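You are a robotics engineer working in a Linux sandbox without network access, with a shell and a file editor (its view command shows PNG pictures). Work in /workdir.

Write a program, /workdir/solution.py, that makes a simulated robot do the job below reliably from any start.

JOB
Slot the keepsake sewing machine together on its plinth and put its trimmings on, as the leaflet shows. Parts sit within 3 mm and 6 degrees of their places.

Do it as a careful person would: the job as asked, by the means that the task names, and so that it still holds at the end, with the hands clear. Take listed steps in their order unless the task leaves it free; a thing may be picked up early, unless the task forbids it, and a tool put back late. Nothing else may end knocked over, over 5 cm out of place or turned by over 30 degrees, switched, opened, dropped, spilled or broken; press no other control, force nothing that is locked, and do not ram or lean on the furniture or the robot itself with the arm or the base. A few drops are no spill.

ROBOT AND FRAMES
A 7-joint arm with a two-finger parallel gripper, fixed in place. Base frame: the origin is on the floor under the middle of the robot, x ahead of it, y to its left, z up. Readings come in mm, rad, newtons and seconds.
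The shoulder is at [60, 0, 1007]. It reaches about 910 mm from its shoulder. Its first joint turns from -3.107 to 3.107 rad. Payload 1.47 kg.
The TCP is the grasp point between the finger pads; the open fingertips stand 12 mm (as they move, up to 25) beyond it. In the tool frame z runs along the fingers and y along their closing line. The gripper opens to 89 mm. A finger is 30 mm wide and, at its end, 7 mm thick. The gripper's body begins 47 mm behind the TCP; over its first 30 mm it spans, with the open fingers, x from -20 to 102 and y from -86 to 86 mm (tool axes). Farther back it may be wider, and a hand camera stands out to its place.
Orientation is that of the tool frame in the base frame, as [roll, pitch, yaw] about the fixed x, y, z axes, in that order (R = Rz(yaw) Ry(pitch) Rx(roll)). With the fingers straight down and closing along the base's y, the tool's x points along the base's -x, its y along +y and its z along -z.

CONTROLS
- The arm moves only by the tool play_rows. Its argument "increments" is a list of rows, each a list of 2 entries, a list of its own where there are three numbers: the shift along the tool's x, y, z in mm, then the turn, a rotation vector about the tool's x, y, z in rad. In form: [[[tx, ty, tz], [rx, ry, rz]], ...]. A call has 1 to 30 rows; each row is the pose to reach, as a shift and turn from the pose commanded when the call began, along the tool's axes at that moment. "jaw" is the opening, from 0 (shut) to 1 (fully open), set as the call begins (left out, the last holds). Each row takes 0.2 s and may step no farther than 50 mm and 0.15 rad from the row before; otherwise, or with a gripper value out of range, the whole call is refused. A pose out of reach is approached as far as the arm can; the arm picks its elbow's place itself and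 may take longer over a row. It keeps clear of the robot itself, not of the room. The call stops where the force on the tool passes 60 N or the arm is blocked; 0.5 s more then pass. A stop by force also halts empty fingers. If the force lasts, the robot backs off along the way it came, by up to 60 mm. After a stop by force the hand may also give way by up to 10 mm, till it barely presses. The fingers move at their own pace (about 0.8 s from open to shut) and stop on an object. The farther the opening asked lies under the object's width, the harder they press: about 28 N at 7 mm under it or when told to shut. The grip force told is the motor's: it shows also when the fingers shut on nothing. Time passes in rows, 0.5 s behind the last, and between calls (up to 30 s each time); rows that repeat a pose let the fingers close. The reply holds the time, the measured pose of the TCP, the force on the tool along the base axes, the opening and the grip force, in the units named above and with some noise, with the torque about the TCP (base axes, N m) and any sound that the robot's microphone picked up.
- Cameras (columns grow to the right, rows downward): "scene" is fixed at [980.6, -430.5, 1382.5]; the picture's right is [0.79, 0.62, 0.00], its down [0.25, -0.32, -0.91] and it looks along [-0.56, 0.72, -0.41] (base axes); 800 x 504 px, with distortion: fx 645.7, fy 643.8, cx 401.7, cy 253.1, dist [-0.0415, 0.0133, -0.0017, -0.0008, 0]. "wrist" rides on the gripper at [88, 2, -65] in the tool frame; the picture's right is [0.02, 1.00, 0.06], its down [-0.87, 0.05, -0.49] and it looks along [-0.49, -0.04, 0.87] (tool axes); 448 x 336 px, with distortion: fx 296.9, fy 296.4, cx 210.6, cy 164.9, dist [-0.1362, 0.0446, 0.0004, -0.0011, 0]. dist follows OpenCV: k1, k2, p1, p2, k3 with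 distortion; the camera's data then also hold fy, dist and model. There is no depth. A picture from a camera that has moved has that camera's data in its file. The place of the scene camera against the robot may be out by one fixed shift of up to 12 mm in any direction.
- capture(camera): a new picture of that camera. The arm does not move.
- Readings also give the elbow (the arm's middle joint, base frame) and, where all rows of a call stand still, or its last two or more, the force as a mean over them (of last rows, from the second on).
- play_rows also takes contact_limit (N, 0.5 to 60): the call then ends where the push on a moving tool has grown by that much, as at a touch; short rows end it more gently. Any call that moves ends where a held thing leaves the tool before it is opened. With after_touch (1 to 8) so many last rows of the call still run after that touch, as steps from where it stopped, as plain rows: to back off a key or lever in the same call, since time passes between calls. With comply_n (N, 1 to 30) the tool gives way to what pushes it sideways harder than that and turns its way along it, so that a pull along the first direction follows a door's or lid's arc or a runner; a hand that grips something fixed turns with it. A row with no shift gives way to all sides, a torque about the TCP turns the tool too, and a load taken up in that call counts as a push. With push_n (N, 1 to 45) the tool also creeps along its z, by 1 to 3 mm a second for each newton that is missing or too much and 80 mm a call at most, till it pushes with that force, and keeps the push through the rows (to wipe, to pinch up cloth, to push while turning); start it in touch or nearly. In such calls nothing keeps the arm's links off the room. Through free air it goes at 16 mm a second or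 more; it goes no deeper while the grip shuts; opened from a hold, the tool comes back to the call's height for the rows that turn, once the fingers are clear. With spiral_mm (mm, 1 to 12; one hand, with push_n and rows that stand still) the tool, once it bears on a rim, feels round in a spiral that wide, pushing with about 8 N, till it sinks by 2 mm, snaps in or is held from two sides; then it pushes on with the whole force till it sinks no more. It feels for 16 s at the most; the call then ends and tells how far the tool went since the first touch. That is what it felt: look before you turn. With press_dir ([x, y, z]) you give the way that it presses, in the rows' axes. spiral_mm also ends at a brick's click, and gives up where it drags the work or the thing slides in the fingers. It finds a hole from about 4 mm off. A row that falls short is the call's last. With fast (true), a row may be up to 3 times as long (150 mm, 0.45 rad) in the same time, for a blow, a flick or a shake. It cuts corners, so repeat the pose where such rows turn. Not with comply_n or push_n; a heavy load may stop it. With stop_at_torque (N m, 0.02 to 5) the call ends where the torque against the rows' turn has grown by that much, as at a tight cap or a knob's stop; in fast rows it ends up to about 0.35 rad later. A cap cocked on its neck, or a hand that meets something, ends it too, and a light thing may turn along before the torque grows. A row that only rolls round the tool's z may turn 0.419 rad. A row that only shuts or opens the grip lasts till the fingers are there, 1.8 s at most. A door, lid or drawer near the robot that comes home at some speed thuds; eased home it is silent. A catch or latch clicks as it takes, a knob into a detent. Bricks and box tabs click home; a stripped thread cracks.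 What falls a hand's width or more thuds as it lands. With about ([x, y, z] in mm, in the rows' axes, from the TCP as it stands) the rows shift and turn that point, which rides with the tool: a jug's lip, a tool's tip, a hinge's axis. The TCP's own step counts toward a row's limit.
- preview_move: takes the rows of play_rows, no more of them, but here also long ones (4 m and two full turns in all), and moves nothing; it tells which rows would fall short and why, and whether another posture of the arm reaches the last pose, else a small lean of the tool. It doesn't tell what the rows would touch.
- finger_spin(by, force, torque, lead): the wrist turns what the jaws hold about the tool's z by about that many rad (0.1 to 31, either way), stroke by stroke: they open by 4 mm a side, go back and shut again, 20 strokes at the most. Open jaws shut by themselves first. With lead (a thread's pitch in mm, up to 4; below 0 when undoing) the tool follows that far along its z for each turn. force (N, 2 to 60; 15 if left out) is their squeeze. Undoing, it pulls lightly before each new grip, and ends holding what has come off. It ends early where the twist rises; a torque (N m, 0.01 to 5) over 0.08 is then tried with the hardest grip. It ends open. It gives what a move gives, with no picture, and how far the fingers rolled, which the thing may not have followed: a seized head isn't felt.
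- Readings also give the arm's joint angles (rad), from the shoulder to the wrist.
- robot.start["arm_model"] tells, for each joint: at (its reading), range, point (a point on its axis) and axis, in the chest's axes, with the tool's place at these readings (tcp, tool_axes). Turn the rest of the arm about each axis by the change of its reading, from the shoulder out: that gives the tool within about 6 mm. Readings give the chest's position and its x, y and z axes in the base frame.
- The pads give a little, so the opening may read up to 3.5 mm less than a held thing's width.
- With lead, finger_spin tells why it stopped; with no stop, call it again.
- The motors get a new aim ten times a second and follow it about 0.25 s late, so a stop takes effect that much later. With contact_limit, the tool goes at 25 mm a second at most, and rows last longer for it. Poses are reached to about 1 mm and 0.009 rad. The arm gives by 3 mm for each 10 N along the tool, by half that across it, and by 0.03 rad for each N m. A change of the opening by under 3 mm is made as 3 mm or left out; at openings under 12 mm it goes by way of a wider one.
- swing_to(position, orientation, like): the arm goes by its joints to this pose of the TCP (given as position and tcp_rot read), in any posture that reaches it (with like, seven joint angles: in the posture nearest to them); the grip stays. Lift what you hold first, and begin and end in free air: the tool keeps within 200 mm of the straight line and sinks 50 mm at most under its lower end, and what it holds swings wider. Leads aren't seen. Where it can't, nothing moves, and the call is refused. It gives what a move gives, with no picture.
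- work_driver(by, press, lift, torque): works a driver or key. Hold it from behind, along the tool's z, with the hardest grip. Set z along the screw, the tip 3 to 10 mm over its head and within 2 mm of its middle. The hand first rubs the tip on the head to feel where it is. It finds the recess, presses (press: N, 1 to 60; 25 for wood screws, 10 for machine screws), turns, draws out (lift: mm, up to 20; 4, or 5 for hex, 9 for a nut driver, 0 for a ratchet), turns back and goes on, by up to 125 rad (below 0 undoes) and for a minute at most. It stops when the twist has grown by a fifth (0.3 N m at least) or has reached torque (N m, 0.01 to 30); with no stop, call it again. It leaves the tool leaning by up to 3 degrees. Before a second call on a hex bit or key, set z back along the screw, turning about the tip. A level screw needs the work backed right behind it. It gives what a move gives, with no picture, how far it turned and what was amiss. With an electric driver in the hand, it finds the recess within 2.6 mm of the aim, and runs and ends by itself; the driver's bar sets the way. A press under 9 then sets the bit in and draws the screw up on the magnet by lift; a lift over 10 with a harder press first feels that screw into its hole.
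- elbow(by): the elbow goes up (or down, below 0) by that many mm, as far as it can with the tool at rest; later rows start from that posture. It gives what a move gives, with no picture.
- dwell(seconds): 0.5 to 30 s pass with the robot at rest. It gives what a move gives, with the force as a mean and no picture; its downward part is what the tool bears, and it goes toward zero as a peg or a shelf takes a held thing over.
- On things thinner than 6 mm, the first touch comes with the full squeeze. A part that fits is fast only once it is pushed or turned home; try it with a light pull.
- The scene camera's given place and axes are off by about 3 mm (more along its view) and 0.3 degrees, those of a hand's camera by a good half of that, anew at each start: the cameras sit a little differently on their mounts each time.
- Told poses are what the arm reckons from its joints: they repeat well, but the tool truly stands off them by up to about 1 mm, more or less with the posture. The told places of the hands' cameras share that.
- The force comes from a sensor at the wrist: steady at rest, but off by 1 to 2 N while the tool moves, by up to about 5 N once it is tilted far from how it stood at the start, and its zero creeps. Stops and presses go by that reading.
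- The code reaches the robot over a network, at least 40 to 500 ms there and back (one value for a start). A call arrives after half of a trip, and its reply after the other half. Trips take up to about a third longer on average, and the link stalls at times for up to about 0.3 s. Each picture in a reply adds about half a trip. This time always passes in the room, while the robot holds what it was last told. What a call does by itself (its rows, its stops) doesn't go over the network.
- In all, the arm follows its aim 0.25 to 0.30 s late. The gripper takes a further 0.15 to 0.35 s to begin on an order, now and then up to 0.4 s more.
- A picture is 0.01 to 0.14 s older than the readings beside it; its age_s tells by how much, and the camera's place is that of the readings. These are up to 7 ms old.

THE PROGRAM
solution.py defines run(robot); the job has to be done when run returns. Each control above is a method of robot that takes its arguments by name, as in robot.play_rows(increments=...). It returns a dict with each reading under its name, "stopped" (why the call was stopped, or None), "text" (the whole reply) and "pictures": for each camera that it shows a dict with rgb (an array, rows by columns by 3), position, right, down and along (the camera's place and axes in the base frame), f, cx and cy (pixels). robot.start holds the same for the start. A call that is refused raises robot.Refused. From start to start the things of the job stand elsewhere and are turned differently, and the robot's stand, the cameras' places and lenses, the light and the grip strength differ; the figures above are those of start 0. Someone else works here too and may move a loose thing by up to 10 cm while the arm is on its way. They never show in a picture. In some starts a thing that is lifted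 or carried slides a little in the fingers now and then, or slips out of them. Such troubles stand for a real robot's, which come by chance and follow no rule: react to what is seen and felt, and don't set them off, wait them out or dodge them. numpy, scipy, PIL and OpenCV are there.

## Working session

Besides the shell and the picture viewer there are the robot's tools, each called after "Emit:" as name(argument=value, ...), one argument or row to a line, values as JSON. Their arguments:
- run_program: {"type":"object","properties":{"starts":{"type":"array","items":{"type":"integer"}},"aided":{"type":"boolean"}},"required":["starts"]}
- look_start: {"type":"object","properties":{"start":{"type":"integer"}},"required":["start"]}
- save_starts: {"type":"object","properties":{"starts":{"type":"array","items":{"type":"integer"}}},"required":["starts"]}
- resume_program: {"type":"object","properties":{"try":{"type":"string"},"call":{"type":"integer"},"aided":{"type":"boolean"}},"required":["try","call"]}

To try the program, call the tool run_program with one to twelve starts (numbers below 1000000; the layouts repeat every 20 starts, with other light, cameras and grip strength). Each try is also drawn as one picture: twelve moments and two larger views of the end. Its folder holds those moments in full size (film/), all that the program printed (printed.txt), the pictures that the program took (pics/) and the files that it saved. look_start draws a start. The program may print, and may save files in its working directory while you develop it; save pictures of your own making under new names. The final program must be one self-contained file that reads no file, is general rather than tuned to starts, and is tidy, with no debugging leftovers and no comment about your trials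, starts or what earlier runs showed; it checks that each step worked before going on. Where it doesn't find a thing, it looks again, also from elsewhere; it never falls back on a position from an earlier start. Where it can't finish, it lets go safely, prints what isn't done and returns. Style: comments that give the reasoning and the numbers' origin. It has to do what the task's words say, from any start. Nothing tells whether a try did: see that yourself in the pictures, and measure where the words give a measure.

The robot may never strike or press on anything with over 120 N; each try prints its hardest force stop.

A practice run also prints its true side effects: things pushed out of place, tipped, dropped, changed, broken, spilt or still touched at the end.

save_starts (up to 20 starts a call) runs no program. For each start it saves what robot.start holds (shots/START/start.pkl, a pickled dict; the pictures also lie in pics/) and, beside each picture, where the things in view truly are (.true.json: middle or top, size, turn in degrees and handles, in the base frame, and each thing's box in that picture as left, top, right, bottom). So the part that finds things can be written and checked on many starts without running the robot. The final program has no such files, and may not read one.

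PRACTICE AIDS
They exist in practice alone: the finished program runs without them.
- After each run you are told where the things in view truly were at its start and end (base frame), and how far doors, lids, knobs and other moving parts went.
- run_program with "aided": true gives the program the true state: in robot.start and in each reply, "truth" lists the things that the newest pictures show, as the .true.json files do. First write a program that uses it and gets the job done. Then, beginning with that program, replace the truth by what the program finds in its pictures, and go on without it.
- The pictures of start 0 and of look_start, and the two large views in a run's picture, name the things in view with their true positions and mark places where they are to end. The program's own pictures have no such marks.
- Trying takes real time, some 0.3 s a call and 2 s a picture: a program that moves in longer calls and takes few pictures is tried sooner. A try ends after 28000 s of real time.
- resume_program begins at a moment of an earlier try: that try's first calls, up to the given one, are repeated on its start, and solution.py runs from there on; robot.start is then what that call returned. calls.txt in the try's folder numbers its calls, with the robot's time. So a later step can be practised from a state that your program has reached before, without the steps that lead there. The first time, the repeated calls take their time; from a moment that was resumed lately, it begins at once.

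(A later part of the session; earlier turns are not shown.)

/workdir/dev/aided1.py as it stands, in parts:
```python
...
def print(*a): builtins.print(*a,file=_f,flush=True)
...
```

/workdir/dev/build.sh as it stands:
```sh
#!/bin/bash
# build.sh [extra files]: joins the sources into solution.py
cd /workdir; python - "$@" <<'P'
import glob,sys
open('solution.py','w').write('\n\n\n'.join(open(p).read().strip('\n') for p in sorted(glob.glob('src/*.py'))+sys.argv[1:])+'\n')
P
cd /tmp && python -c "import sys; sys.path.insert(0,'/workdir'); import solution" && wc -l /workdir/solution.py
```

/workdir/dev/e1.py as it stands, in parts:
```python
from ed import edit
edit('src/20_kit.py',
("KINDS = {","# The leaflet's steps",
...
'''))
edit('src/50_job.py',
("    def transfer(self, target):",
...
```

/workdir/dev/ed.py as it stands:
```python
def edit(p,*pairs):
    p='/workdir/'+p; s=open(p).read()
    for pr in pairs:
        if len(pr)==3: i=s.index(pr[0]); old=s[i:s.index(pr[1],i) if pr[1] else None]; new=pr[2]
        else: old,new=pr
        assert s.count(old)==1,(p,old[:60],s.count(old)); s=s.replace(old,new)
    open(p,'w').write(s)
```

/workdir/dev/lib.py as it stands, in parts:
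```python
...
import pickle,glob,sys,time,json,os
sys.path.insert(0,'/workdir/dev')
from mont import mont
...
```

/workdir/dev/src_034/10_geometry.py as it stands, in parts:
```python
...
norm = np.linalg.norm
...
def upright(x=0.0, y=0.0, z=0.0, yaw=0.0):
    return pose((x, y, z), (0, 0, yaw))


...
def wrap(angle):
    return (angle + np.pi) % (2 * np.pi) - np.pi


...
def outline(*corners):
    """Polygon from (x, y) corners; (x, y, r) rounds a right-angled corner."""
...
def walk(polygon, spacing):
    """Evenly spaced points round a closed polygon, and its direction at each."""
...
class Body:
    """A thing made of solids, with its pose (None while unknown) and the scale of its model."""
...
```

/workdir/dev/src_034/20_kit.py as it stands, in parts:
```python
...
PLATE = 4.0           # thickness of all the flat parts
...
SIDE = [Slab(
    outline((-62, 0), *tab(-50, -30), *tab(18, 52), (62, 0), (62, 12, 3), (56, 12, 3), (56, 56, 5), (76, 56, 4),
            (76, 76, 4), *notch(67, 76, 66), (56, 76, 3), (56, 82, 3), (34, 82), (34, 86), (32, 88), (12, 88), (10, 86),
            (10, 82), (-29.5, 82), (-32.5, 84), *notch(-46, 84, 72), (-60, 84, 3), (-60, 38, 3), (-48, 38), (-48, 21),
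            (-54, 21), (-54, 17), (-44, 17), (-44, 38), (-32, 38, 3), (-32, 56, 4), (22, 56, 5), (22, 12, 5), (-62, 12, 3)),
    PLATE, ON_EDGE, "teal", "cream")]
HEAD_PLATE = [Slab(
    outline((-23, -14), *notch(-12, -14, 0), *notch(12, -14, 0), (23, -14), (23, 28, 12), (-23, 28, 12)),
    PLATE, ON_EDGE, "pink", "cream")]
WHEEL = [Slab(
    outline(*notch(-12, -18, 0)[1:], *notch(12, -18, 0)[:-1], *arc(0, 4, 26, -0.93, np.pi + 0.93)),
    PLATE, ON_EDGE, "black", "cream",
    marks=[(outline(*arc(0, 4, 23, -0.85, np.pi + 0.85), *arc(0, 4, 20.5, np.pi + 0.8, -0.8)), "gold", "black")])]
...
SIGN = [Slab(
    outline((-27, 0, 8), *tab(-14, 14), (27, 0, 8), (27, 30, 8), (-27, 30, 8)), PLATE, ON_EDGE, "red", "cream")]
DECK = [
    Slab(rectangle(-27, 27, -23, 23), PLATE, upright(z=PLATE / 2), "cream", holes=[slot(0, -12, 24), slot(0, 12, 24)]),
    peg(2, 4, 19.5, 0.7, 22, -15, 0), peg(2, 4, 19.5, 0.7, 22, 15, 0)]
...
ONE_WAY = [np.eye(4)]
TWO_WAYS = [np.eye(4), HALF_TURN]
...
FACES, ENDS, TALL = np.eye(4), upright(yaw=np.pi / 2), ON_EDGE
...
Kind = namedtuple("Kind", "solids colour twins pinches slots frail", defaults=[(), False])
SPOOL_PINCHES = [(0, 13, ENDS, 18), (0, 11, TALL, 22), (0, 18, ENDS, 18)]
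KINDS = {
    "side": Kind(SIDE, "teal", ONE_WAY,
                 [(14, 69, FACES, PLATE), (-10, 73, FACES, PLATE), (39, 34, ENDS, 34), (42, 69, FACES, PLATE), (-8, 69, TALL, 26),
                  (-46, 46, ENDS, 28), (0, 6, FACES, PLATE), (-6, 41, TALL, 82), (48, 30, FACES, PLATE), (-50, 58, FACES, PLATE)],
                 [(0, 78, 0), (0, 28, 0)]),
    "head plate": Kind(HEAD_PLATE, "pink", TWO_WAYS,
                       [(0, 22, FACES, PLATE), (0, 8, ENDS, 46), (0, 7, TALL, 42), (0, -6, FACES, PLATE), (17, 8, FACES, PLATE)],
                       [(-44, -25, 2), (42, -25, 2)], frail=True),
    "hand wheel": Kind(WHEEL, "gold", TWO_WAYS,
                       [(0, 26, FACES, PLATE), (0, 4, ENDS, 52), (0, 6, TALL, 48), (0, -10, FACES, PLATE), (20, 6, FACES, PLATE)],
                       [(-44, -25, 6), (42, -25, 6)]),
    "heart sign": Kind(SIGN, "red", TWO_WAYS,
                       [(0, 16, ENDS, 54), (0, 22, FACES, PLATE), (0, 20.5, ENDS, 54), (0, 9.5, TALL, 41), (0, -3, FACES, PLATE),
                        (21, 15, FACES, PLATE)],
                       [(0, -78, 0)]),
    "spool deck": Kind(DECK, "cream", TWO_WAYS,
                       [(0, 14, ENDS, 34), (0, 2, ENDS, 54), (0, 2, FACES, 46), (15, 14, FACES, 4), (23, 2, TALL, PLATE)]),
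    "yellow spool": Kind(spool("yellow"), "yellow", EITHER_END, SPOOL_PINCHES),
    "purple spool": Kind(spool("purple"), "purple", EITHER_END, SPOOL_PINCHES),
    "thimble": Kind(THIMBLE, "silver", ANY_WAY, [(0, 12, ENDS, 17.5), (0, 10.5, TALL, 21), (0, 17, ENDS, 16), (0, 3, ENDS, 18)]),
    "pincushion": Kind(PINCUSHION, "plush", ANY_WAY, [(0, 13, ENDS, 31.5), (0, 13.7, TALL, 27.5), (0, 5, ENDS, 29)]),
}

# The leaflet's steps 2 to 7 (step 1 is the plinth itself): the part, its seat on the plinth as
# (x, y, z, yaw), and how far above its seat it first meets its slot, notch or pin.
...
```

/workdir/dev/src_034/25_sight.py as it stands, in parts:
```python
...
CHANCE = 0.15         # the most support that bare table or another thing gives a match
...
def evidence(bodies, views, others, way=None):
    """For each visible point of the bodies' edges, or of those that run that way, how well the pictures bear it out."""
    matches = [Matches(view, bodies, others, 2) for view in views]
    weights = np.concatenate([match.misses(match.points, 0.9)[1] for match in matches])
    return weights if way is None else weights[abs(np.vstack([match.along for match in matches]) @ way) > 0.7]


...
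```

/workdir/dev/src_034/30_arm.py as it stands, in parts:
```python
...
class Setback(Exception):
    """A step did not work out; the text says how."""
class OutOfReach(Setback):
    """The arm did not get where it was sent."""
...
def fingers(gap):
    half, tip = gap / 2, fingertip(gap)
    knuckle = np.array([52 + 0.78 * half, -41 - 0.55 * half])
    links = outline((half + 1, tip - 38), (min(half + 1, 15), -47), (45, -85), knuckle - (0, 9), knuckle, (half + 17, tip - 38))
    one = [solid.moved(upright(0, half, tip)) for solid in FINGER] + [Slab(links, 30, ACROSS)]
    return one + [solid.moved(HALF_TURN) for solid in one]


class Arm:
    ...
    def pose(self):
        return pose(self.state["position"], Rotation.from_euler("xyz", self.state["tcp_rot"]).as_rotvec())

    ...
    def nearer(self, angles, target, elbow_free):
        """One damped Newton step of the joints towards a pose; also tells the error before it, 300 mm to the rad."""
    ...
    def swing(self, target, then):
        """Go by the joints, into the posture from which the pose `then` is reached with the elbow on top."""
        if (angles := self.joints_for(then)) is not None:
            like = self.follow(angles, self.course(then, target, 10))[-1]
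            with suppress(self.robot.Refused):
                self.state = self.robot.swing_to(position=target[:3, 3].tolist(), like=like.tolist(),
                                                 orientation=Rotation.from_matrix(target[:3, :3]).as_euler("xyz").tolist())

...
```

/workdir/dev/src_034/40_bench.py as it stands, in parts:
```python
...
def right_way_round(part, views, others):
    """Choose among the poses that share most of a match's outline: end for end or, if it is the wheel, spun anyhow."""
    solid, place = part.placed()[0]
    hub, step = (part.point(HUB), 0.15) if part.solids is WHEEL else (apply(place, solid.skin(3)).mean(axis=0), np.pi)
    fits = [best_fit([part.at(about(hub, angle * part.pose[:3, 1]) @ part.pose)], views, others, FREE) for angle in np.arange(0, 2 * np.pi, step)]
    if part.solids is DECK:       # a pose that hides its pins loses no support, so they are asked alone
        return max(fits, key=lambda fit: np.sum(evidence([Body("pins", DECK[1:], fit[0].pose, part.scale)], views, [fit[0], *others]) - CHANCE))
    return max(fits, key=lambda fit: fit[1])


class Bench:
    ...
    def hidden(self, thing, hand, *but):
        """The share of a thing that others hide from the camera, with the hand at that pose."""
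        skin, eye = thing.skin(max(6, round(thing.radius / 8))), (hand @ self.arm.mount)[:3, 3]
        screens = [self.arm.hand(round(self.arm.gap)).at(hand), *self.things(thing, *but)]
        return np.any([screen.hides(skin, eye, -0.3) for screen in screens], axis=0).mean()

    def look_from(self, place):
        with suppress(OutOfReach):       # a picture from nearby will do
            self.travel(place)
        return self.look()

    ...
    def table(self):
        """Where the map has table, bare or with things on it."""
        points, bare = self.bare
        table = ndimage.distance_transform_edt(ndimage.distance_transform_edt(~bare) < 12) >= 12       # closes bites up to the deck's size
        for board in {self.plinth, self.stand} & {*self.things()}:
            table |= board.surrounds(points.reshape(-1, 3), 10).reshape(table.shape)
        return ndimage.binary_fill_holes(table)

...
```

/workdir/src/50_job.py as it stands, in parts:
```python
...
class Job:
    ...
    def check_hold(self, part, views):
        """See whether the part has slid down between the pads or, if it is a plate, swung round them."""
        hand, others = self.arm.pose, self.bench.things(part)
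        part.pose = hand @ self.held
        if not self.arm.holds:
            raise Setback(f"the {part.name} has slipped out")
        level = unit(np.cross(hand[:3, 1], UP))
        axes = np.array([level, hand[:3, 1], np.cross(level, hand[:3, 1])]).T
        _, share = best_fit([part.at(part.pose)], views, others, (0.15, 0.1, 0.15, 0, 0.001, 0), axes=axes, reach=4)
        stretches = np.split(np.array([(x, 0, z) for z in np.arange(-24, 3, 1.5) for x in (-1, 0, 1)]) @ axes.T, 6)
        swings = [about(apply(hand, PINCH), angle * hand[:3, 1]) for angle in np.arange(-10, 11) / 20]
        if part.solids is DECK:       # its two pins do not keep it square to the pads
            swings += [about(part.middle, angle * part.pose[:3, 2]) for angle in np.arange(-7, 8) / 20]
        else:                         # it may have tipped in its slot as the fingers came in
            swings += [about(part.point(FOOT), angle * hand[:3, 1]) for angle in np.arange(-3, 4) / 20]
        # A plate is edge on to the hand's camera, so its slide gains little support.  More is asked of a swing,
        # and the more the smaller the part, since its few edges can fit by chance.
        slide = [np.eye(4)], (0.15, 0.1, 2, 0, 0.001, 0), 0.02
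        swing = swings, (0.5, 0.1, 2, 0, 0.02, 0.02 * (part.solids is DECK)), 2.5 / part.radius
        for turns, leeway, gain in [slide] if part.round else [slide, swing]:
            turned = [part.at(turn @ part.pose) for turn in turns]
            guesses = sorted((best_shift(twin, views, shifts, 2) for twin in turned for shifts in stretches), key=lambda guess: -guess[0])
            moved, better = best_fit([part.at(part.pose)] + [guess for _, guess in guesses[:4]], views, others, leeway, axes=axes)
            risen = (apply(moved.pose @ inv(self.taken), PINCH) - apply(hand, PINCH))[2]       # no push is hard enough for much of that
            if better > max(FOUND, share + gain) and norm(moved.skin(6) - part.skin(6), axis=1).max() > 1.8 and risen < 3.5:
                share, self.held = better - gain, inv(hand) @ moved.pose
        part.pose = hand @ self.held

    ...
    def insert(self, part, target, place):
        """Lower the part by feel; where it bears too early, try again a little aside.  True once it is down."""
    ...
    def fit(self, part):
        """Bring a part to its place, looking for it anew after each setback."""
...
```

```bash
cd /workdir && dev/build.sh && (python3 -m pyflakes solution.py 2>&1 | head; python3 -m black --version 2>&1 | head -1); awk '{n=length($0)} n>120{a++} n>130{b++} n>140{c++} END{print a,b,c}' solution.py; cat src/10_geometry.py; python3 - <<'E'
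import ast,re
s=open('/workdir/solution.py').read(); t=ast.parse(s)
names=set()
for n in ast.walk(t):
    if isinstance(n,(ast.FunctionDef,ast.ClassDef)): names.add(n.name)
    elif isinstance(n,ast.Name) and isinstance(n.ctx,ast.Store): names.add(n.id)
    elif isinstance(n,ast.alias): names.add(n.asname or n.name)
    elif isinstance(n,ast.Attribute) and isinstance(n.ctx,ast.Store): names.add(n.attr)
print('unused:',[n for n in names if len(re.findall(r'\b'+n+r'\b',s))<2])
for f in ast.walk(t):
    if isinstance(f,ast.FunctionDef):
        st={n.id for n in ast.walk(f) if isinstance(n,ast.Name) and isinstance(n.ctx,ast.Store)}|{a.arg for a in f.args.args}
        ld={n.id for n in ast.walk(f) if isinstance(n,ast.Name) and isinstance(n.ctx,ast.Load)}
        if st-ld-{'_'}: print(f.name,st-ld-{'_'})
E
```

```text
1940 /workdir/solution.py
python3.13: No module named pyflakes
python3.13: No module named black
92 34 8
"""Assemble the keepsake sewing machine in the order of its leaflet.

The kit is modelled from measured outlines.  Its parts are found by matching
those models to the camera pictures, grips are chosen by their clearance, and
each part is pressed home by feel and then looked at.  Lengths are in mm,
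angles in rad, forces in N; poses are 4 x 4 matrices in the base frame.
"""
import copy
import itertools
from collections import namedtuple
from contextlib import suppress
from functools import lru_cache

import cv2
import numpy as np
from scipy import ndimage
from scipy.spatial.transform import Rotation

# ---------------------------------------------------------------------- poses

UP = np.array([0.0, 0.0, 1.0])
inv = np.linalg.inv
norm = np.linalg.norm


def pose(shift=(0, 0, 0), turn=(0, 0, 0)):
    """Pose from a shift and a rotation vector."""
    result = np.eye(4)
    result[:3, :3] = Rotation.from_rotvec(turn).as_matrix()
    result[:3, 3] = shift
    return result


def upright(x=0.0, y=0.0, z=0.0, yaw=0.0):
    return pose((x, y, z), (0, 0, yaw))


def raised(place, height):
    return upright(z=height) @ place


def apply(place, points):
    return np.asarray(points, float) @ place[:3, :3].T + place[:3, 3]


def turn_of(place):
    return Rotation.from_matrix(place[:3, :3]).as_rotvec()


def yaw_of(place):
    """Heading of the x axis; taken with the y axis so that a pitch leaves it alone."""
    x, y = place[1::-1, 1] * (1, -1) * np.sign(place[2, 2] or 1) + 1e-3 * place[:2, 0]
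    return np.arctan2(y, x)


def unspun(place):
    """The pose, turned about its own z axis till its x axis is level."""
    return place @ upright(yaw=np.arctan2(-place[2, 0], place[2, 1]))


def tilt_of(place):
    return np.arccos(np.clip(place[2, 2], -1, 1))


def about(point, turn):
    """The motion that turns about a point."""
    return pose(point, turn) @ pose(-np.asarray(point))


def wrap(angle):
    return (angle + np.pi) % (2 * np.pi) - np.pi


def unit(vectors):
    return vectors / np.maximum(norm(vectors, axis=-1, keepdims=True), 1e-9)


FINGERS_DOWN = pose(turn=(np.pi, 0, 0))
ON_EDGE = pose(turn=(np.pi / 2, 0, 0))     # stands an (x, y) outline up in the x-z plane
ACROSS = upright(yaw=np.pi / 2) @ ON_EDGE  # and in the y-z plane
HALF_TURN = upright(yaw=np.pi)


def hand_pose(point, yaw, lean=0.0):
    """Fingers down with the camera towards `yaw`; `lean` > 0 tips the hand to the camera's side."""
    return upright(*point, yaw) @ pose(turn=(0, lean, 0)) @ FINGERS_DOWN


# --------------------------------------------------------------------- solids

def outline(*corners):
    """Polygon from (x, y) corners; (x, y, r) rounds a right-angled corner."""
    points = []
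    for i, corner in enumerate(corners):
        here = np.array(corner[:2], float)
        if len(corner) == 2:
            points.append(here)
            continue
        back, on = (unit(np.array(corners[k % len(corners)][:2]) - here) for k in (i - 1, i + 1))
        for a in np.linspace(0, np.pi / 2, 6):
            points.append(here + corner[2] * (back * (1 - np.sin(a)) + on * (1 - np.cos(a))))
    return np.array([p for p, q in zip(points, points[1:] + points[:1]) if norm(p - q) > 1e-6])


def rectangle(x0, x1, y0, y1, *radius):
    return outline((x0, y0, *radius), (x1, y0, *radius), (x1, y1, *radius), (x0, y1, *radius))


def arc(x, y, radius, start, end):
    angles = np.linspace(start, end, 32)
    return np.c_[x + radius * np.cos(angles), y + radius * np.sin(angles)]


def walk(polygon, spacing):
    """Evenly spaced points round a closed polygon, and its direction at each."""
    steps = np.roll(polygon, -1, axis=0) - polygon
    ends = np.cumsum(norm(steps, axis=1))
    count = max(6, int(ends[-1] / spacing))
    way = (np.arange(count) + 0.5) * ends[-1] / count
    i = np.searchsorted(ends, way)
    along = unit(steps[i])
    return polygon[i] + steps[i] - along * (ends[i] - way)[:, None], along


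class Region:
    """Signed distance to a polygon with holes, from a table."""

    def __init__(self, polygon, holes=()):
        size = np.ptp(polygon, axis=0).max()
        self.cell = max(0.1, size / 600)
        self.low = polygon.min(axis=0) - 12
        shape = ((polygon.max(axis=0) + 12 - self.low) / self.cell).astype(int)
        mask = np.zeros(shape[::-1], np.uint8)
        for value, ring in [(1, polygon)] + [(0, hole) for hole in holes]:
            cv2.fillPoly(mask, [np.rint((ring - self.low) / self.cell).astype(np.int32)], value)
        outside, inside = (cv2.distanceTransform(m, cv2.DIST_L2, 5) for m in (1 - mask, mask))
        self.table = (outside - inside + mask) * np.float32(self.cell)
        self.last = shape - 1

    def distance(self, x, y):
        i, j = (x - self.low[0]) / self.cell, (y - self.low[1]) / self.cell
        ci, cj = np.clip(i, 0, self.last[0]), np.clip(j, 0, self.last[1])
        near = self.table[(cj + 0.5).astype(int), (ci + 0.5).astype(int)]
        beyond = np.hypot(i - ci, j - cj) * self.cell
        return np.where(beyond > 0, np.sqrt(near ** 2 + beyond * (beyond + 24)), near)


class Solid:
    """A shape in its own frame (`place` within its thing).

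    `edges` yields what an eye sees as (points, directions, colour on the left, colour on the
    right), where None stands for whatever lies behind.
    """

    def __init__(self, place, low, high):
        self.place, self.low, self.high = place, np.array(low, float), np.array(high, float)
        self.corners = np.array(list(itertools.product(*zip(low, high))))

    def moved(self, motion):
        twin = copy.copy(self)
        twin.place = motion @ self.place
        return twin

    def hides(self, points, eye, margin):
        """Which sight lines pass through the solid, grown by the margin."""
        lines = 0.85 * (eye - points) + 1e-9       # they end short of the camera's own housing
        cuts = np.array([self.low - margin - points, self.high + margin - points]) / lines
        enter, leave = np.maximum(cuts.min(axis=0).max(axis=1), 0), np.minimum(cuts.max(axis=0).min(axis=1), 1)
        hidden = enter < leave
        if hidden.any():
            shares = np.linspace(enter[hidden], leave[hidden], 14)[1:-1, :, None]
            hidden[hidden] = self.distance(points[hidden] + shares * lines[hidden]).min(axis=0) < margin
        return hidden


class Slab(Solid):
    """An anticlockwise outline of some thickness, with holes and painted marks."""

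    def __init__(self, polygon, thickness, place, face=None, rim=None, holes=(), marks=()):
        self.polygon, self.half = polygon, thickness / 2
        super().__init__(place, (*polygon.min(axis=0), -self.half), (*polygon.max(axis=0), self.half))
        self.face, self.rim = face, rim or face
        self.marks = [(hole, "dark", face) for hole in holes] + list(marks)
        self.region = Region(polygon, holes)

    def distance(self, points):
        flat = self.region.distance(points[..., 0], points[..., 1])
        deep = np.abs(points[..., 2]) - self.half
        return np.where((flat > 0) & (deep > 0), np.hypot(flat, deep), np.maximum(flat, deep))

    @lru_cache(maxsize=None)
    def rings(self, spacing):
        return [walk(ring, spacing) for ring in [self.polygon] + [mark[0] for mark in self.marks]]

    def edges(self, eye, spacing):
        near = np.sign(eye[2]) or 1.0

        def on_face(points, along, side):
            return np.insert(points, 2, side * self.half, axis=1), np.insert(near * along, 2, 0, axis=1)

        (points, along), *marks = self.rings(spacing)
        # The two edges of a rim that looks narrower than the spacing blur into one.
        outward = np.sum((eye[:2] - points) * along[:, ::-1] * (1, -1), axis=1)
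        rim_seen = outward / np.hypot(outward, eye[2]) > min(0.65 * spacing / self.half, 0.9)
        yield *on_face(points[~rim_seen], along[~rim_seen], near), self.face, None
        yield *on_face(points[rim_seen], -along[rim_seen], near), self.rim, self.face if abs(eye[2]) > 2 * self.half else None
        yield *on_face(points[rim_seen], along[rim_seen], -near), self.rim, None
        # Where the rim turns away from the eye, an edge runs across it.
        sides = np.roll(self.polygon, -1, axis=0) - self.polygon
        facing = (np.sum((eye[:2] - self.polygon) * sides[:, ::-1] * (1, -1), axis=1) > 0).astype(int)
        change = np.roll(facing, 1) - facing
        for level in (-0.5, 0, 0.5):
            yield np.insert(self.polygon[change != 0], 2, level * self.half, axis=1), np.outer(change[change != 0], UP), self.rim, None
        if abs(eye[2]) > 0.3 * norm(eye):       # marks blur away at a grazing view
            for ring, (_, inner, outer) in zip(marks, self.marks):
                yield *on_face(*ring, near), inner, outer

    @lru_cache(maxsize=None)
    def skin(self, spacing):
        """Points all over the surface."""
        rim = np.vstack([walk(self.polygon, spacing)[0], self.polygon])
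        levels = np.linspace(-self.half, self.half, int(2 * self.half / spacing) + 2)
        axes = [np.arange(a + spacing / 2, b, spacing) for a, b in zip(self.low[:2], self.high[:2])]
        face = np.array(list(itertools.product(*axes)))
        face = face[self.region.distance(*face.T) < 0]
        return np.vstack([np.insert(rim, 2, z, axis=1) for z in levels] + [np.insert(face, 2, z, axis=1) for z in levels[[0, -1]]])


class Turned(Solid):
    """A solid of revolution; its profile runs from the foot to the top as (radius, height, colour onward)."""

    def __init__(self, profile, x=0.0, y=0.0):
        self.profile = np.array([row[:2] for row in profile], float)
        self.colours = [row[2] for row in profile[:-1]]
        radius, heights = self.profile[:, 0].max(), self.profile[:, 1]
        super().__init__(upright(x, y), (-radius, -radius, heights.min()), (radius, radius, heights.max()))
        self.region = Region(np.vstack([self.profile, self.profile[::-1] * (-1, 1)]))

    def distance(self, points):
        return self.region.distance(np.hypot(points[..., 0], points[..., 1]), points[..., 2])

    @staticmethod
    def around(radius, height, angle):
        return np.stack(np.broadcast_arrays(radius * np.cos(angle), radius * np.sin(angle), height), axis=-1)

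    def edges(self, eye, spacing):
        reach, heading = np.hypot(*eye[:2]) + 1e-9, np.arctan2(eye[1], eye[0])
        steps = np.diff(self.profile, axis=0)
        normals = unit(steps)[:, ::-1] * (1, -1)
        offsets = normals[:, 1] * eye[2] - np.sum(normals * self.profile[:-1], axis=1)
        for i, colour in enumerate(self.colours):
            # A band faces the eye where normal_r * reach * cos(angle - heading) + offset > 0.
            if abs(offsets[i]) < abs(normals[i, 0]) * reach and norm(steps[i]) > spacing / 2:
                shares = np.arange(spacing / 2, norm(steps[i]), spacing) / norm(steps[i])
                radii, heights = (self.profile[i] + shares[:, None] * steps[i]).T
                for way in (1, -1):
                    angle = np.full(len(shares), heading + way * np.arccos(-offsets[i] / (normals[i, 0] * reach)))
                    yield self.around(radii, heights, angle), way * self.around(*unit(steps[i]), angle), colour, None
            if i:
                angle = np.linspace(0, 2 * np.pi, max(8, int(2 * np.pi * self.profile[i, 0] / spacing)), endpoint=False)
                points, along = self.around(*self.profile[i], angle), self.around(1, 0, angle + np.pi / 2)
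                below, above = (normals[k, 0] * reach * np.cos(angle - heading) + offsets[k] > 0 for k in (i - 1, i))
                yield points[above & ~below], along[above & ~below], colour, None
                yield points[below & ~above], -along[below & ~above], self.colours[i - 1], None
                if colour != self.colours[i - 1] or normals[i] @ normals[i - 1] < 0.6:
                    yield points[above & below], along[above & below], colour, self.colours[i - 1]

    @lru_cache(maxsize=None)
    def skin(self, spacing):
        radii, heights = np.vstack([walk(self.profile, spacing)[0], self.profile]).T
        return np.vstack([self.around(radii, heights, angle) for angle in np.arange(0, 2 * np.pi, spacing / self.high[0])])


class Body:
    """A thing made of solids, with its pose (None while unknown) and the scale of its model."""

    def __init__(self, name, solids, place=None, scale=1.0, colour=None):
        self.name, self.solids, self.pose, self.scale, self.colour = name, solids, place, scale, colour
        self.round = isinstance(solids[0], Turned)
        corners = np.vstack([apply(solid.place, solid.corners) for solid in solids])
        self.low, self.high = corners.min(axis=0), corners.max(axis=0)

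    def at(self, place):
        twin = copy.copy(self)
        twin.pose = place
        return twin

    def point(self, model_points):
        return apply(self.pose, self.scale * np.asarray(model_points, float))

    def frame(self, x, y, z, yaw=0.0):
        return self.pose @ upright(x * self.scale, y * self.scale, z * self.scale, yaw)

    @property
    def middle(self):
        return self.point((self.low + self.high) / 2)

    @property
    def radius(self):
        return self.scale * norm(self.high - self.low) / 2

    @property
    def lowest(self):
        return self.skin()[:, 2].min()

    def placed(self):
        """Each solid with the map from its own frame to the base frame."""
        scaled = self.pose * (self.scale, self.scale, self.scale, 1)
        return [(solid, scaled @ solid.place) for solid in self.solids]

    def skin(self, spacing=3):
        return np.vstack([apply(place, solid.skin(spacing)) for solid, place in self.placed()])

    def distance(self, points):
        return self.scale * np.min([solid.distance(apply(inv(place), points)) for solid, place in self.placed()], axis=0)

    def surrounds(self, points, margin):
        """Which points lie within the body's box, grown by the margin."""
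        local = (points - self.middle) @ self.pose[:3, :3]
        return np.all(np.abs(local) < self.scale * (self.high - self.low) / 2 + margin, axis=1)

    def overlap(self, others):
        """The share of this body's bulk that lies within other bodies."""
        points = self.point(list(itertools.product(*np.linspace(self.low, self.high, 11)[1:-1].T)))
        points = points[self.distance(points) < 0]
        near = [other for other in others if norm(other.middle - self.middle) < other.radius + self.radius]
        return np.any([other.distance(points) < 0 for other in near], axis=0).mean()

    def hides(self, points, eye, margin):
        hidden = np.zeros(len(points), bool)
        near = norm(np.cross(unit(points - eye), self.middle - eye), axis=1) < self.radius + margin
        if near.any():
            for solid, place in self.placed():
                back = inv(place)
                hidden[near] |= solid.hides(apply(back, points[near]), apply(back, eye), margin)
        return hidden
unused: []
```

```bash
cd /workdir && cp -r src dev/src_prewrap && cat > dev/wrap.py <<'E'
import ast,glob,io,re,textwrap,tokenize
W=120
def strip(t):
    for n in ast.walk(t):
        if isinstance(n,ast.Constant) and isinstance(n.value,str): n.value=' '.join(n.value.split())
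    return ast.dump(t)
def once(s,skip):
    L=s.split('\n'); toks=list(tokenize.generate_tokens(io.StringIO(s).readline))
    for i,l in enumerate(L):
        if len(l)<=W or l in skip: continue
        ind=l[:len(l)-len(l.lstrip())]
        if l.lstrip().startswith('#'):
            j=i+1
            while L[j].lstrip().startswith('#'): j+=1
            text=''
            for x in L[i:j]: text+=('  ' if text.endswith('.') else ' ' if text else '')+x.strip()[2:]
            n=len(textwrap.wrap(text,W-len(ind)-2))
            cuts=[m.end() for m in re.finditer(r'[.;:,] +',text) if max(m.end(),len(text)-m.end())<W-len(ind)-2]
            if n==2 and cuts:
                c=min(cuts,key=lambda c:abs(c-len(text)*0.55)-30*(text[:c].rstrip()[-1] in '.;')); new=[text[:c].rstrip(),text[c:]]
            else: new=textwrap.wrap(text,W-len(ind)-12)
            L[i:j]=[ind+'# '+x for x in new]; return '\n'.join(L)
        stack=[]; cands=[]; fs=0; com=None
        for k,t in enumerate(toks):
            if t.start[0]>i+1: break
            if t.type==tokenize.FSTRING_START: fs+=1
            if t.type==tokenize.FSTRING_END: fs-=1
            if t.start[0]==i+1 and not fs:
                if t.type==tokenize.COMMENT: com=t
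                elif stack and t.start[1]>len(ind):
                    pen=0 if t.string=='for' else 2 if t.string in('if','and','or') else 1 if toks[k-1].string==',' else 4 if t.string=='+' else None
                    if pen is not None: cands.append((len(stack)*10+pen,-t.start[1],stack[-1]))
            if t.type==tokenize.OP and not fs:
                if t.string in '([{': stack.append(t.end[1] if toks[k+1].type!=tokenize.NL else toks[k+2].start[1])
                elif t.string in ')]}': stack.pop()
        if com:
            c=com.string[2:]; L[i:i+1]=[ind+'# '+c[0].upper()+c[1:]+'.',l[:com.start[1]].rstrip()]; print('MOVED',L[i].strip()); return '\n'.join(L)
        ok=[c for c in cands if -c[1]<=W and c[2]+len(l)+c[1]<=W and c[0]<25 and c[2]<70]
        if ok:
            _,c,col=min(ok); L[i:i+1]=[l[:-c].rstrip(),' '*col+l[-c:]]; return '\n'.join(L)
        skip.add(l); print('LEFT',l)
for p in sorted(glob.glob('/workdir/src/*.py')):
    s0=s=open(p).read(); skip=set()
    while (n:=once(s,skip)): s=n
    assert strip(ast.parse(s))==strip(ast.parse(s0)); open(p,'w').write(s)
E
python3 dev/wrap.py
```

```text
LEFT             (-54, 21), (-54, 17), (-44, 17), (-44, 38), (-32, 38, 3), (-32, 56, 4), (22, 56, 5), (22, 12, 5), (-62, 12, 3)),
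LEFT                  [(14, 69, FACES, PLATE), (-10, 73, FACES, PLATE), (39, 34, ENDS, 34), (42, 69, FACES, PLATE), (-8, 69, TALL, 26),
LEFT                   (-46, 46, ENDS, 28), (0, 6, FACES, PLATE), (-6, 41, TALL, 82), (48, 30, FACES, PLATE), (-50, 58, FACES, PLATE)],
LEFT                        [(0, 22, FACES, PLATE), (0, 8, ENDS, 46), (0, 7, TALL, 42), (0, -6, FACES, PLATE), (17, 8, FACES, PLATE)],
LEFT                        [(0, 26, FACES, PLATE), (0, 4, ENDS, 52), (0, 6, TALL, 48), (0, -10, FACES, PLATE), (20, 6, FACES, PLATE)],
LEFT                        [(0, 16, ENDS, 54), (0, 22, FACES, PLATE), (0, 20.5, ENDS, 54), (0, 9.5, TALL, 41), (0, -3, FACES, PLATE),
LEFT                        [(0, 14, ENDS, 34), (0, 2, ENDS, 54), (0, 2, FACES, 46), (15, 14, FACES, 4), (23, 2, TALL, PLATE)]),
LEFT     """A board that is shifted along its length keeps its long edges, so those that run either way are asked alone as well."""
LEFT     """Things do not stand inside one another, nor all but in one place; a plate in the stand is a quarter within its outline."""
LEFT         shifts = step * np.array(list(itertools.product(across, across, across[abs(across) < 2] if level is None else [0])))
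LEFT         return np.array(list(itertools.accumulate(course, lambda now, place: self.nearer(now, place, True)[0], initial=angles)))
LEFT         """How far a joint would come into the last 0.05 rad of its range, or the arm into the last 18 mm before the post (as 0.6)."""
LEFT         """0 for an easy pose; grows near the last joint's stops, the robot's column or post, a stretched arm, and a twisted or straight wrist."""
LEFT             raise Setback("the hand was held up") if norm(self.state["ft_force"]) > 5.5 else OutOfReach("the arm fell short")
LEFT         """Come slowly at the target along a line till the push has grown by `force`; returns how far short the hand ends."""
LEFT                                                  orientation=Rotation.from_matrix(target[:3, :3]).as_euler("xyz").tolist())
MOVED # With the plinth, they cover this kit's end of the table.
LEFT         return max(fits, key=lambda fit: np.sum(evidence([Body("pins", DECK[1:], fit[0].pose, part.scale)], views, [fit[0], *others]) - CHANCE))
LEFT         """The hand turned as it is, with its middle above the leaflet's height and half way from the robot to the wall."""
MOVED # Above the fingers in the picture.
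LEFT                 cost = 3 * self.hidden(thing, hand) + norm(eye - thing.middle) / 150 + 10 * max(0, norm(side - aim) - 0.2) + 2 * max(0, 0.75 - side[2])
LEFT         """So many pictures from high up of each place on the table, given as (x, y) from the middle of the leaflet's foot."""
LEFT         shifts = np.array(list(itertools.product(np.arange(-20, 21, 2), np.arange(-20, 21, 2), [0]))) @ overview.pose[:3, :3].T
MOVED # At mid reach.
MOVED # Closes bites up to the deck's size.
LEFT         """Places where something unknown, no wider than the thing, covers the table; first those nearest to the plinth."""
MOVED # Beyond the table, corners of other things mimic small parts.
MOVED # The rest's end would pass for the thimble.
LEFT         """Edge on and from afar, the wheel may have passed for the head plate; from close by, the right outline wins by 0.12 or more."""
LEFT         """Look closely for a part at the places given, then wherever the overviews show its colour.  Returns the pictures of it."""
LEFT     """The ways to hold a part without leaning too far at either end of its way (each a list of poses), cheapest first."""
LEFT         """How to push a hemmed-in part into the open, and not off the table: (the hand's pose at the start, the way), or None."""
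LEFT         """The grip that suits best both where the part lies and at the target: (grip, the part's pose for it), or None."""
MOVED # Between the open hand and the part itself.
LEFT             views = [bench.look_from(ready @ upright(0, 50 * np.sign(ready[:3, 1] @ (arm.shoulder - ready[:3, 3])), -30))]
MOVED # No push is hard enough for much of that.
LEFT         """Carry the part to just over the target; returns the pose that it is to have there in the base's frame, or None."""
MOVED # So that the pads do not slide.
```

```bash
cd /workdir && python3 - <<'E'
import sys; sys.path.insert(0,'/workdir/dev')
from ed import edit
edit('src/20_kit.py',("(22, 56, 5), (22, 12, 5), (-62, 12, 3)),","(22, 56, 5), (22, 12, 5),\n            (-62, 12, 3)),"),
('KINDS = {','    "yellow spool": Kind','''KINDS = {
    "side": Kind(
        SIDE, "teal", ONE_WAY,
        [(14, 69, FACES, PLATE), (-10, 73, FACES, PLATE), (39, 34, ENDS, 34), (42, 69, FACES, PLATE),
         (-8, 69, TALL, 26), (-46, 46, ENDS, 28), (0, 6, FACES, PLATE), (-6, 41, TALL, 82),
         (48, 30, FACES, PLATE), (-50, 58, FACES, PLATE)],
        slots=[(0, 78, 0), (0, 28, 0)]),
    "head plate": Kind(
        HEAD_PLATE, "pink", TWO_WAYS,
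        [(0, 22, FACES, PLATE), (0, 8, ENDS, 46), (0, 7, TALL, 42), (0, -6, FACES, PLATE), (17, 8, FACES, PLATE)],
        slots=[(-44, -25, 2), (42, -25, 2)], frail=True),
    "hand wheel": Kind(
        WHEEL, "gold", TWO_WAYS,
        [(0, 26, FACES, PLATE), (0, 4, ENDS, 52), (0, 6, TALL, 48), (0, -10, FACES, PLATE), (20, 6, FACES, PLATE)],
        slots=[(-44, -25, 6), (42, -25, 6)]),
    "heart sign": Kind(
        SIGN, "red", TWO_WAYS,
        [(0, 16, ENDS, 54), (0, 22, FACES, PLATE), (0, 20.5, ENDS, 54), (0, 9.5, TALL, 41), (0, -3, FACES, PLATE),
         (21, 15, FACES, PLATE)],
        slots=[(0, -78, 0)]),
    "spool deck": Kind(
        DECK, "cream", TWO_WAYS,
        [(0, 14, ENDS, 34), (0, 2, ENDS, 54), (0, 2, FACES, 46), (15, 14, FACES, 4), (23, 2, TALL, PLATE)]),
'''))
edit('src/25_sight.py',("A board that is shifted along its length keeps its long edges, so those that run either way are asked alone as well.","A board shifted along its length keeps its long edges, so those that run either way are also asked alone."))
edit('src/27_search.py',('''"""Things do not stand inside one another, nor all but in one place; a plate in the stand is a quarter within its outline."""''','''"""Things do not stand in one place or inside one another; a plate in the stand is a quarter within its box."""'''),
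("        shifts = step * np.array(list(itertools.product(across, across, across[abs(across) < 2] if level is None else [0])))","        upward = across[abs(across) < 2] if level is None else [0]\n        shifts = step * np.array(list(itertools.product(across, across, upward)))"))
edit('src/30_arm.py',("        return np.array(list(itertools.accumulate(course, lambda now, place: self.nearer(now, place, True)[0], initial=angles)))","        steps = itertools.accumulate(course, lambda now, place: self.nearer(now, place, True)[0], initial=angles)\n        return np.array(list(steps))"),
('''How far a joint would come into the last 0.05 rad of its range, or the arm into the last 18 mm before the post (as 0.6)."""''','''How far a joint would come into the last 0.05 rad of its range.

        The last 18 mm before the post count as well, at 30 mm to the rad.
        """'''),
('''0 for an easy pose; grows near the last joint's stops, the robot's column or post, a stretched arm, and a twisted or straight wrist."""''','''How awkward a pose is, 0 for an easy one.

        It grows near the last joint's stops, the robot's column or post, a stretched arm, a twisted or straight wrist.
        """'''),
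('''            raise Setback("the hand was held up") if norm(self.state["ft_force"]) > 5.5 else OutOfReach("the arm fell short")''','''            if norm(self.state["ft_force"]) > 5.5:
                raise Setback("the hand was held up")
            raise OutOfReach("the arm fell short")'''),
("Come slowly at the target along a line till the push has grown by `force`; returns how far short the hand ends.","Creep at the target along a line till the push has grown by `force`; returns how far short the hand ends."),
('''            with suppress(self.robot.Refused):
                self.state = self.robot.swing_to(position=target[:3, 3].tolist(), like=like.tolist(),
                                                 orientation=Rotation.from_matrix(target[:3, :3]).as_euler("xyz").tolist())''','''            position, orientation = target[:3, 3].tolist(), Rotation.from_matrix(target[:3, :3]).as_euler("xyz")
            with suppress(self.robot.Refused):
                self.state = self.robot.swing_to(position=position, orientation=orientation.tolist(),
                                                 like=like.tolist())'''))
edit('src/40_bench.py',('''    if part.solids is DECK:       # a pose that hides its pins loses no support, so they are asked alone
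        return max(fits, key=lambda fit: np.sum(evidence([Body("pins", DECK[1:], fit[0].pose, part.scale)], views, [fit[0], *others]) - CHANCE))
''','''    if part.solids is DECK:       # a pose that hides its pins loses no support, so they are asked alone
        pins = [evidence([Body("pins", DECK[1:], deck.pose, deck.scale)], views, [deck, *others]) for deck, _ in fits]
        return fits[np.argmax([np.sum(weights - CHANCE) for weights in pins])]
'''),("The hand turned as it is, with its middle above the leaflet's height and half way from the robot to the wall.","The hand turned as it is, with its middle higher than the leaflet and half way from the robot to the wall."),
("# Above the fingers in the picture.","# The point lies a little high in the picture, clear of the fingers."),
("                cost = 3 * self.hidden(thing, hand) + norm(eye - thing.middle) / 150 + 10 * max(0, norm(side - aim) - 0.2) + 2 * max(0, 0.75 - side[2])","                cost = (3 * self.hidden(thing, hand) + norm(eye - thing.middle) / 150\n                        + 10 * max(0, norm(side - aim) - 0.2) + 2 * max(0, 0.75 - side[2]))"),
("So many pictures from high up of each place on the table, given as (x, y) from the middle of the leaflet's foot.","So many pictures from high up of each place, given as (x, y) from the middle of the leaflet's foot."),
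("        shifts = np.array(list(itertools.product(np.arange(-20, 21, 2), np.arange(-20, 21, 2), [0]))) @ overview.pose[:3, :3].T","        steps = np.arange(-20, 21, 2)       # this camera's errors add up to 20 mm at the plinth\n        shifts = np.array(list(itertools.product(steps, steps, [0]))) @ overview.pose[:3, :3].T"),
("# At mid reach.","# The sweep runs along an arc at the middle of the arm's reach."),("# Closes bites up to the deck's size.","# This closes bites up to the deck's size."),
("# With the plinth, they cover this kit's end of the table.","# Pictures of these places and of the plinth cover this kit's end of the table."),
("Places where something unknown, no wider than the thing, covers the table; first those nearest to the plinth.","Places where something unknown, no wider than the thing, covers the table; nearest to the plinth first."),
('''Edge on and from afar, the wheel may have passed for the head plate; from close by, the right outline wins by 0.12 or more."""''','''Edge on and from afar, the wheel can pass for the head plate; close by, the right outline clearly wins."""'''),
('''Look closely for a part at the places given, then wherever the overviews show its colour.  Returns the pictures of it."""''','''Look closely for a part at the places given, then wherever the overviews show its colour.

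        Returns the pictures of it.
        """'''))
edit('src/50_job.py',("The ways to hold a part without leaning too far at either end of its way (each a list of poses), cheapest first.","The grips that do not lean too far at either end of a part's way (each a list of poses), cheapest first."),
("How to push a hemmed-in part into the open, and not off the table: (the hand's pose at the start, the way), or None.","How to push a hemmed-in part into the open, not off the table: (the hand's first pose, the way), or None."),
("The grip that suits best both where the part lies and at the target: (grip, the part's pose for it), or None.","The grip that best suits both where the part lies and the target: (grip, the part's pose for it), or None."),
("# Between the open hand and the part itself.","# The open hand has to clear the part itself, too."),
("            views = [bench.look_from(ready @ upright(0, 50 * np.sign(ready[:3, 1] @ (arm.shoulder - ready[:3, 3])), -30))]","            inward = np.sign(ready[:3, 1] @ (arm.shoulder - ready[:3, 3]))\n            views = [bench.look_from(ready @ upright(0, 50 * inward, -30))]"),
("# No push is hard enough for much of that.","# No push is hard enough to drive the part far up between the pads."),
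("# So that the pads do not slide.","# Up to half the grip force, the pads do not slide."),
("See whether the part has slid down between the pads or, if it is a plate, swung round them.","See whether the part has slid down between the pads or, unless it is round, turned in them."))
E
dev/build.sh; awk 'length>120{print FILENAME": "length": "$0}' src/*.py; diff <(cat dev/src_prewrap/*.py) <(cat src/*.py) | grep '^>' | cut -c3- | grep -A1 -B1 '^ \{22,\}\|^ *#' | head -170
```

```text
2028 /workdir/solution.py
src/50_job.py: 125:         """Carry the part to just over the target; returns the pose that it is to have there in the base's frame, or None."""
        yield *on_face(points[rim_seen], -along[rim_seen],
                       near), self.rim, self.face if abs(eye[2]) > 2 * self.half else None
            yield np.insert(self.polygon[change != 0], 2, level * self.half,
                            axis=1), np.outer(change[change != 0], UP), self.rim, None
        return np.vstack([np.insert(rim, 2, z, axis=1) for z in levels]
                         + [np.insert(face, 2, z, axis=1) for z in levels[[0, -1]]])
        return np.vstack([self.around(radii, heights, angle)
                          for angle in np.arange(0, 2 * np.pi, spacing / self.high[0])])
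        return self.scale * np.min([solid.distance(apply(inv(place), points)) for solid, place in self.placed()],
                                   axis=0)
            (-54, 21), (-54, 17), (-44, 17), (-44, 38), (-32, 38, 3), (-32, 56, 4), (22, 56, 5), (22, 12, 5),
--
        self.offsets = steps[3:-3] + np.clip(0.25 * (after - before) / np.maximum(2 * peak - before - after, 1e-6),
                                             -0.25, 0.25)
        fingers = [Matches(view, [view.hand], [], 2 * blur + 1)
--
    nudges = 1.2 * fine / body.radius * np.array([(0, 0, 0), UP, -UP]
                                                 + [*np.eye(3)[:2], *-np.eye(3)[:2]] * (level is None))
    left, right = (np.flatnonzero(stretches == np.bincount(stretches, turned[row - 2])[1:].argmax()
                                  + 1)[[0, -1]] - middle) * CELL
    guesses = [Body("leaflet", LEAFLET, place @ upright(shift), scale) for shift in np.arange(-36, 37, 12)
--
                self.state = self.robot.play_rows(increments=[[step[:3, 3].tolist(), turn_of(step).tolist()]
                                                              for step in steps], **options)
        fine = [place for start, end in zip([self.pose, *stations], stations)
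--
                self.state = self.robot.swing_to(position=position, orientation=orientation.tolist(),
                                                 like=like.tolist())
# Pictures of these places and of the plinth cover this kit's end of the table.
TABLE_PLACES = [(-280, 20), (-250, -160), (200, -170), (260, 40)]
            for spin in np.linspace(0, 2 * np.pi / len(part.kind.twins),
                                    1 + int(18 * np.sin(tilt) / len(part.kind.twins)), endpoint=False)]
    fits = [best_fit([part.at(about(hub, angle * part.pose[:3, 1]) @ part.pose)], views, others, FREE)
--
        return pose(apply(upright(*self.arm.shoulder[:2], self.level, min(self.arm.bearing(middle), LEFTMOST)),
                          (380, 0, 420)) - middle) @ hand
                way = min([way] + [self.way(end, turn + extra, points, rise, bool(load))
                                   for extra in (-2 * np.pi, 2 * np.pi)], key=arm.overrun)
        # The point lies a little high in the picture, clear of the fingers.
        hand[:3, 3] = point - apply(hand @ self.arm.mount, (0, -0.1 * distance, distance))
                cost = (3 * self.hidden(thing, hand) + norm(eye - thing.middle) / 150
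                        + 10 * max(0, norm(side - aim) - 0.2) + 2 * max(0, 0.75 - side[2]))
            _, hand, side, _ = min(options,
                                   key=lambda option: option[0] + 0.12 * abs(option[3] - arm.state["joint angles"][6]))
            options = [(cost + 4 * max(0, 0.7 - norm(other - side)), place, other, roll)
                       for cost, place, other, roll in options]
        """So many pictures from high up of each place, given as (x, y) from the middle of the leaflet's foot."""
--
        for side, place in zip(sides,
                               sorted((side.pose for side in sides), key=lambda place: self.arm.radius(place[:3, 3]))):
        steps = np.arange(-20, 21, 2)       # this camera's errors add up to 20 mm at the plinth
--
               {scene: (5, 5, 10, 0.006, 0.006, 0.006)})
            # The sweep runs along an arc at the middle of the arm's reach.
            arc_points = [apply(upright(*arm.shoulder[:2], TABLE_HEIGHT, bearing), (530, 0, 0)) for bearing in bearings]
        # This closes bites up to the deck's size.
        table = ndimage.distance_transform_edt(ndimage.distance_transform_edt(~bare) < 12) >= 12
        """Places where something unknown, no wider than the thing, covers the table; nearest to the plinth first."""
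        # Beyond the table, corners of other things mimic small parts.
        if found.round and self.table_share(skin, CELL).mean() < 0.7:
--
                for place in places if all(norm(other.pose[:3, 3] - place[:3, 3]) > 20 for other in self.things(part))]
        # The rest's end would pass for the thimble.
        for thing in sorted(things, key=lambda thing: thing.colour == "silver"):
--
        guess, others = wheel.at(raised(plate.pose,
                                        plate.lowest - wheel.at(plate.pose).lowest)), self.things(plate, wheel)
        plates = [part for part in loose if part.kind.slots and tilt_of(part.pose) < 0.15
--
            found, share = search(stand, views, self.things(stand, *plates), around(stand.middle), ONE_WAY, FLAT,
                                  self.level)
        merit = np.minimum(room, part.radius + 45) - 0.03 * norm(points - part.middle,
                                                                 axis=2) - 0.1 * abs(self.arm.radius(points) - 500)
        best, most = best_fit([part.at(place) for place in [self.plinth.frame(*part.seat), *self.free_slots(part)]],
                              views, others, FLAT)
        for (tilts,
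--
                best, most = max((best, most), (found, self.credit(found, share, views, others)),
                                 key=lambda match: match[1])
        """Look closely for a part at the places given, then wherever the overviews show its colour.
--
            coloured = blobs(part, overviews, self.things(part), self.plinth.middle, 480,
                             self.level + np.arange(5, 130, 12), 40)
            coloured = [spot
                        for spot in coloured[self.table_share(coloured) > 0.1] if rise(spot[None]) > -part.radius][:6]
CONTACTS = [(0, 7, 0), (0, 4, 0.6), (9, 6, 0.6), (-9, 6, 0.6), (11, 4, 2.5), (-11, 4, 2.5), (0, 1.4, 4), (13, 1.7, 5),
--
                    grips.append(Grip(0.7 * rank + cost + tight + 2 * lean,
                                      hand @ upright(-across, 0, back - fingertip(width)), width, opening))
                (raised(hand, entry + 8), closed), (raised(hand, 60), closed),
--
        return score - 2 * max(0, hidden - 0.3) - max(self.arm.strain(hand),
                                                      self.arm.strain(raised(hand @ BACK_OFF, 30)))
            ease = {yaw: self.room(hand, 70) - self.arm.strain(hand) for yaw in HEADINGS
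--
            reach = max((back for back in range(0, 110, 3) if part.distance(apply(hand, skin) - back * way).min() < 1),
                        default=-1)
            if reach >= 0 and min(self.room(pose(shift) @ start, 0)
                                  for shift in (0 * UP, 25 * UP, 50 * UP, STROKE / 2 * way, STROKE * way)) >= 1:
        """How to push a hemmed-in part into the open, not off the table: (the hand's first pose, the way), or None."""
--
            return min(gaps[-1],
                       20) + 3 * min(0, *gaps) + 60 * (self.bench.table_share(part.middle + [2 * STROKE * way])[0] - 1)
        """The grip that best suits both where the part lies and the target: (grip, the part's pose for it), or None."""
            # The open hand has to clear the part itself, too.
            spare = alone.distance(apply(grip.pose, self.arm.skin(grip.opening))).min()
        targets = [Target(plinth, [inv(plinth.pose) @ plinth.frame(*part.seat) @ twin for twin in part.kind.twins],
                          part.entry)]
        tilts = (np.pi / 2, 1.0, 0.3) if part.kind.slots else (0, 0.5, np.pi / 2,
                                                               np.pi) if part.round else (0, 0.5, 0.8, 1.1, DECK_OVER)
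            inward = np.sign(ready[:3, 1] @ (arm.shoulder - ready[:3, 3]))
            views = [bench.look_from(ready @ upright(0, 50 * inward, -30))]
        # Heights are known to about 2 mm.
        # So the fingers come in 4 mm over the ground, and feel for it if they are to graze it.
        # A frail part cracks when it is squashed by 5 mm;
        # with the jaws set 4.5 mm under its width it is held with about 10 N.
        """See whether the part has slid down between the pads or, unless it is round, turned in them."""
            guesses = sorted((best_shift(twin, views, shifts, 2) for twin in turned for shifts in stretches),
                             key=lambda guess: -guess[0])
            moved, better = best_fit([part.at(part.pose)] + [guess for _, guess in guesses[:4]], views, others, leeway,
                                     axes=axes)
            # No push is hard enough to drive the part far up between the pads.
            risen = (apply(moved.pose @ inv(self.taken), PINCH) - apply(hand, PINCH))[2]
            if better > max(FOUND, share + gain) and norm(moved.skin(6) - part.skin(6),
                                                          axis=1).max() > 1.8 and risen < 3.5:
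        # Up to half the grip force, the pads do not slide.
        height, force = np.inf, float(np.clip(self.arm.state["gripper_force"] / 2, 4, 10))
            # The heights may be out by some millimetres.
            # Where the deepest tries end alike, more and more of an unseen slide is believed.
                # What may still stand proud gets a firm push;
                # on the deck's thin pins the pads first slide down to its plate.
        guesses = [part.at(raised(seated.pose, height) @ pose(turn=(angle, 0, 0))) for height in (0, 4, 8)
```

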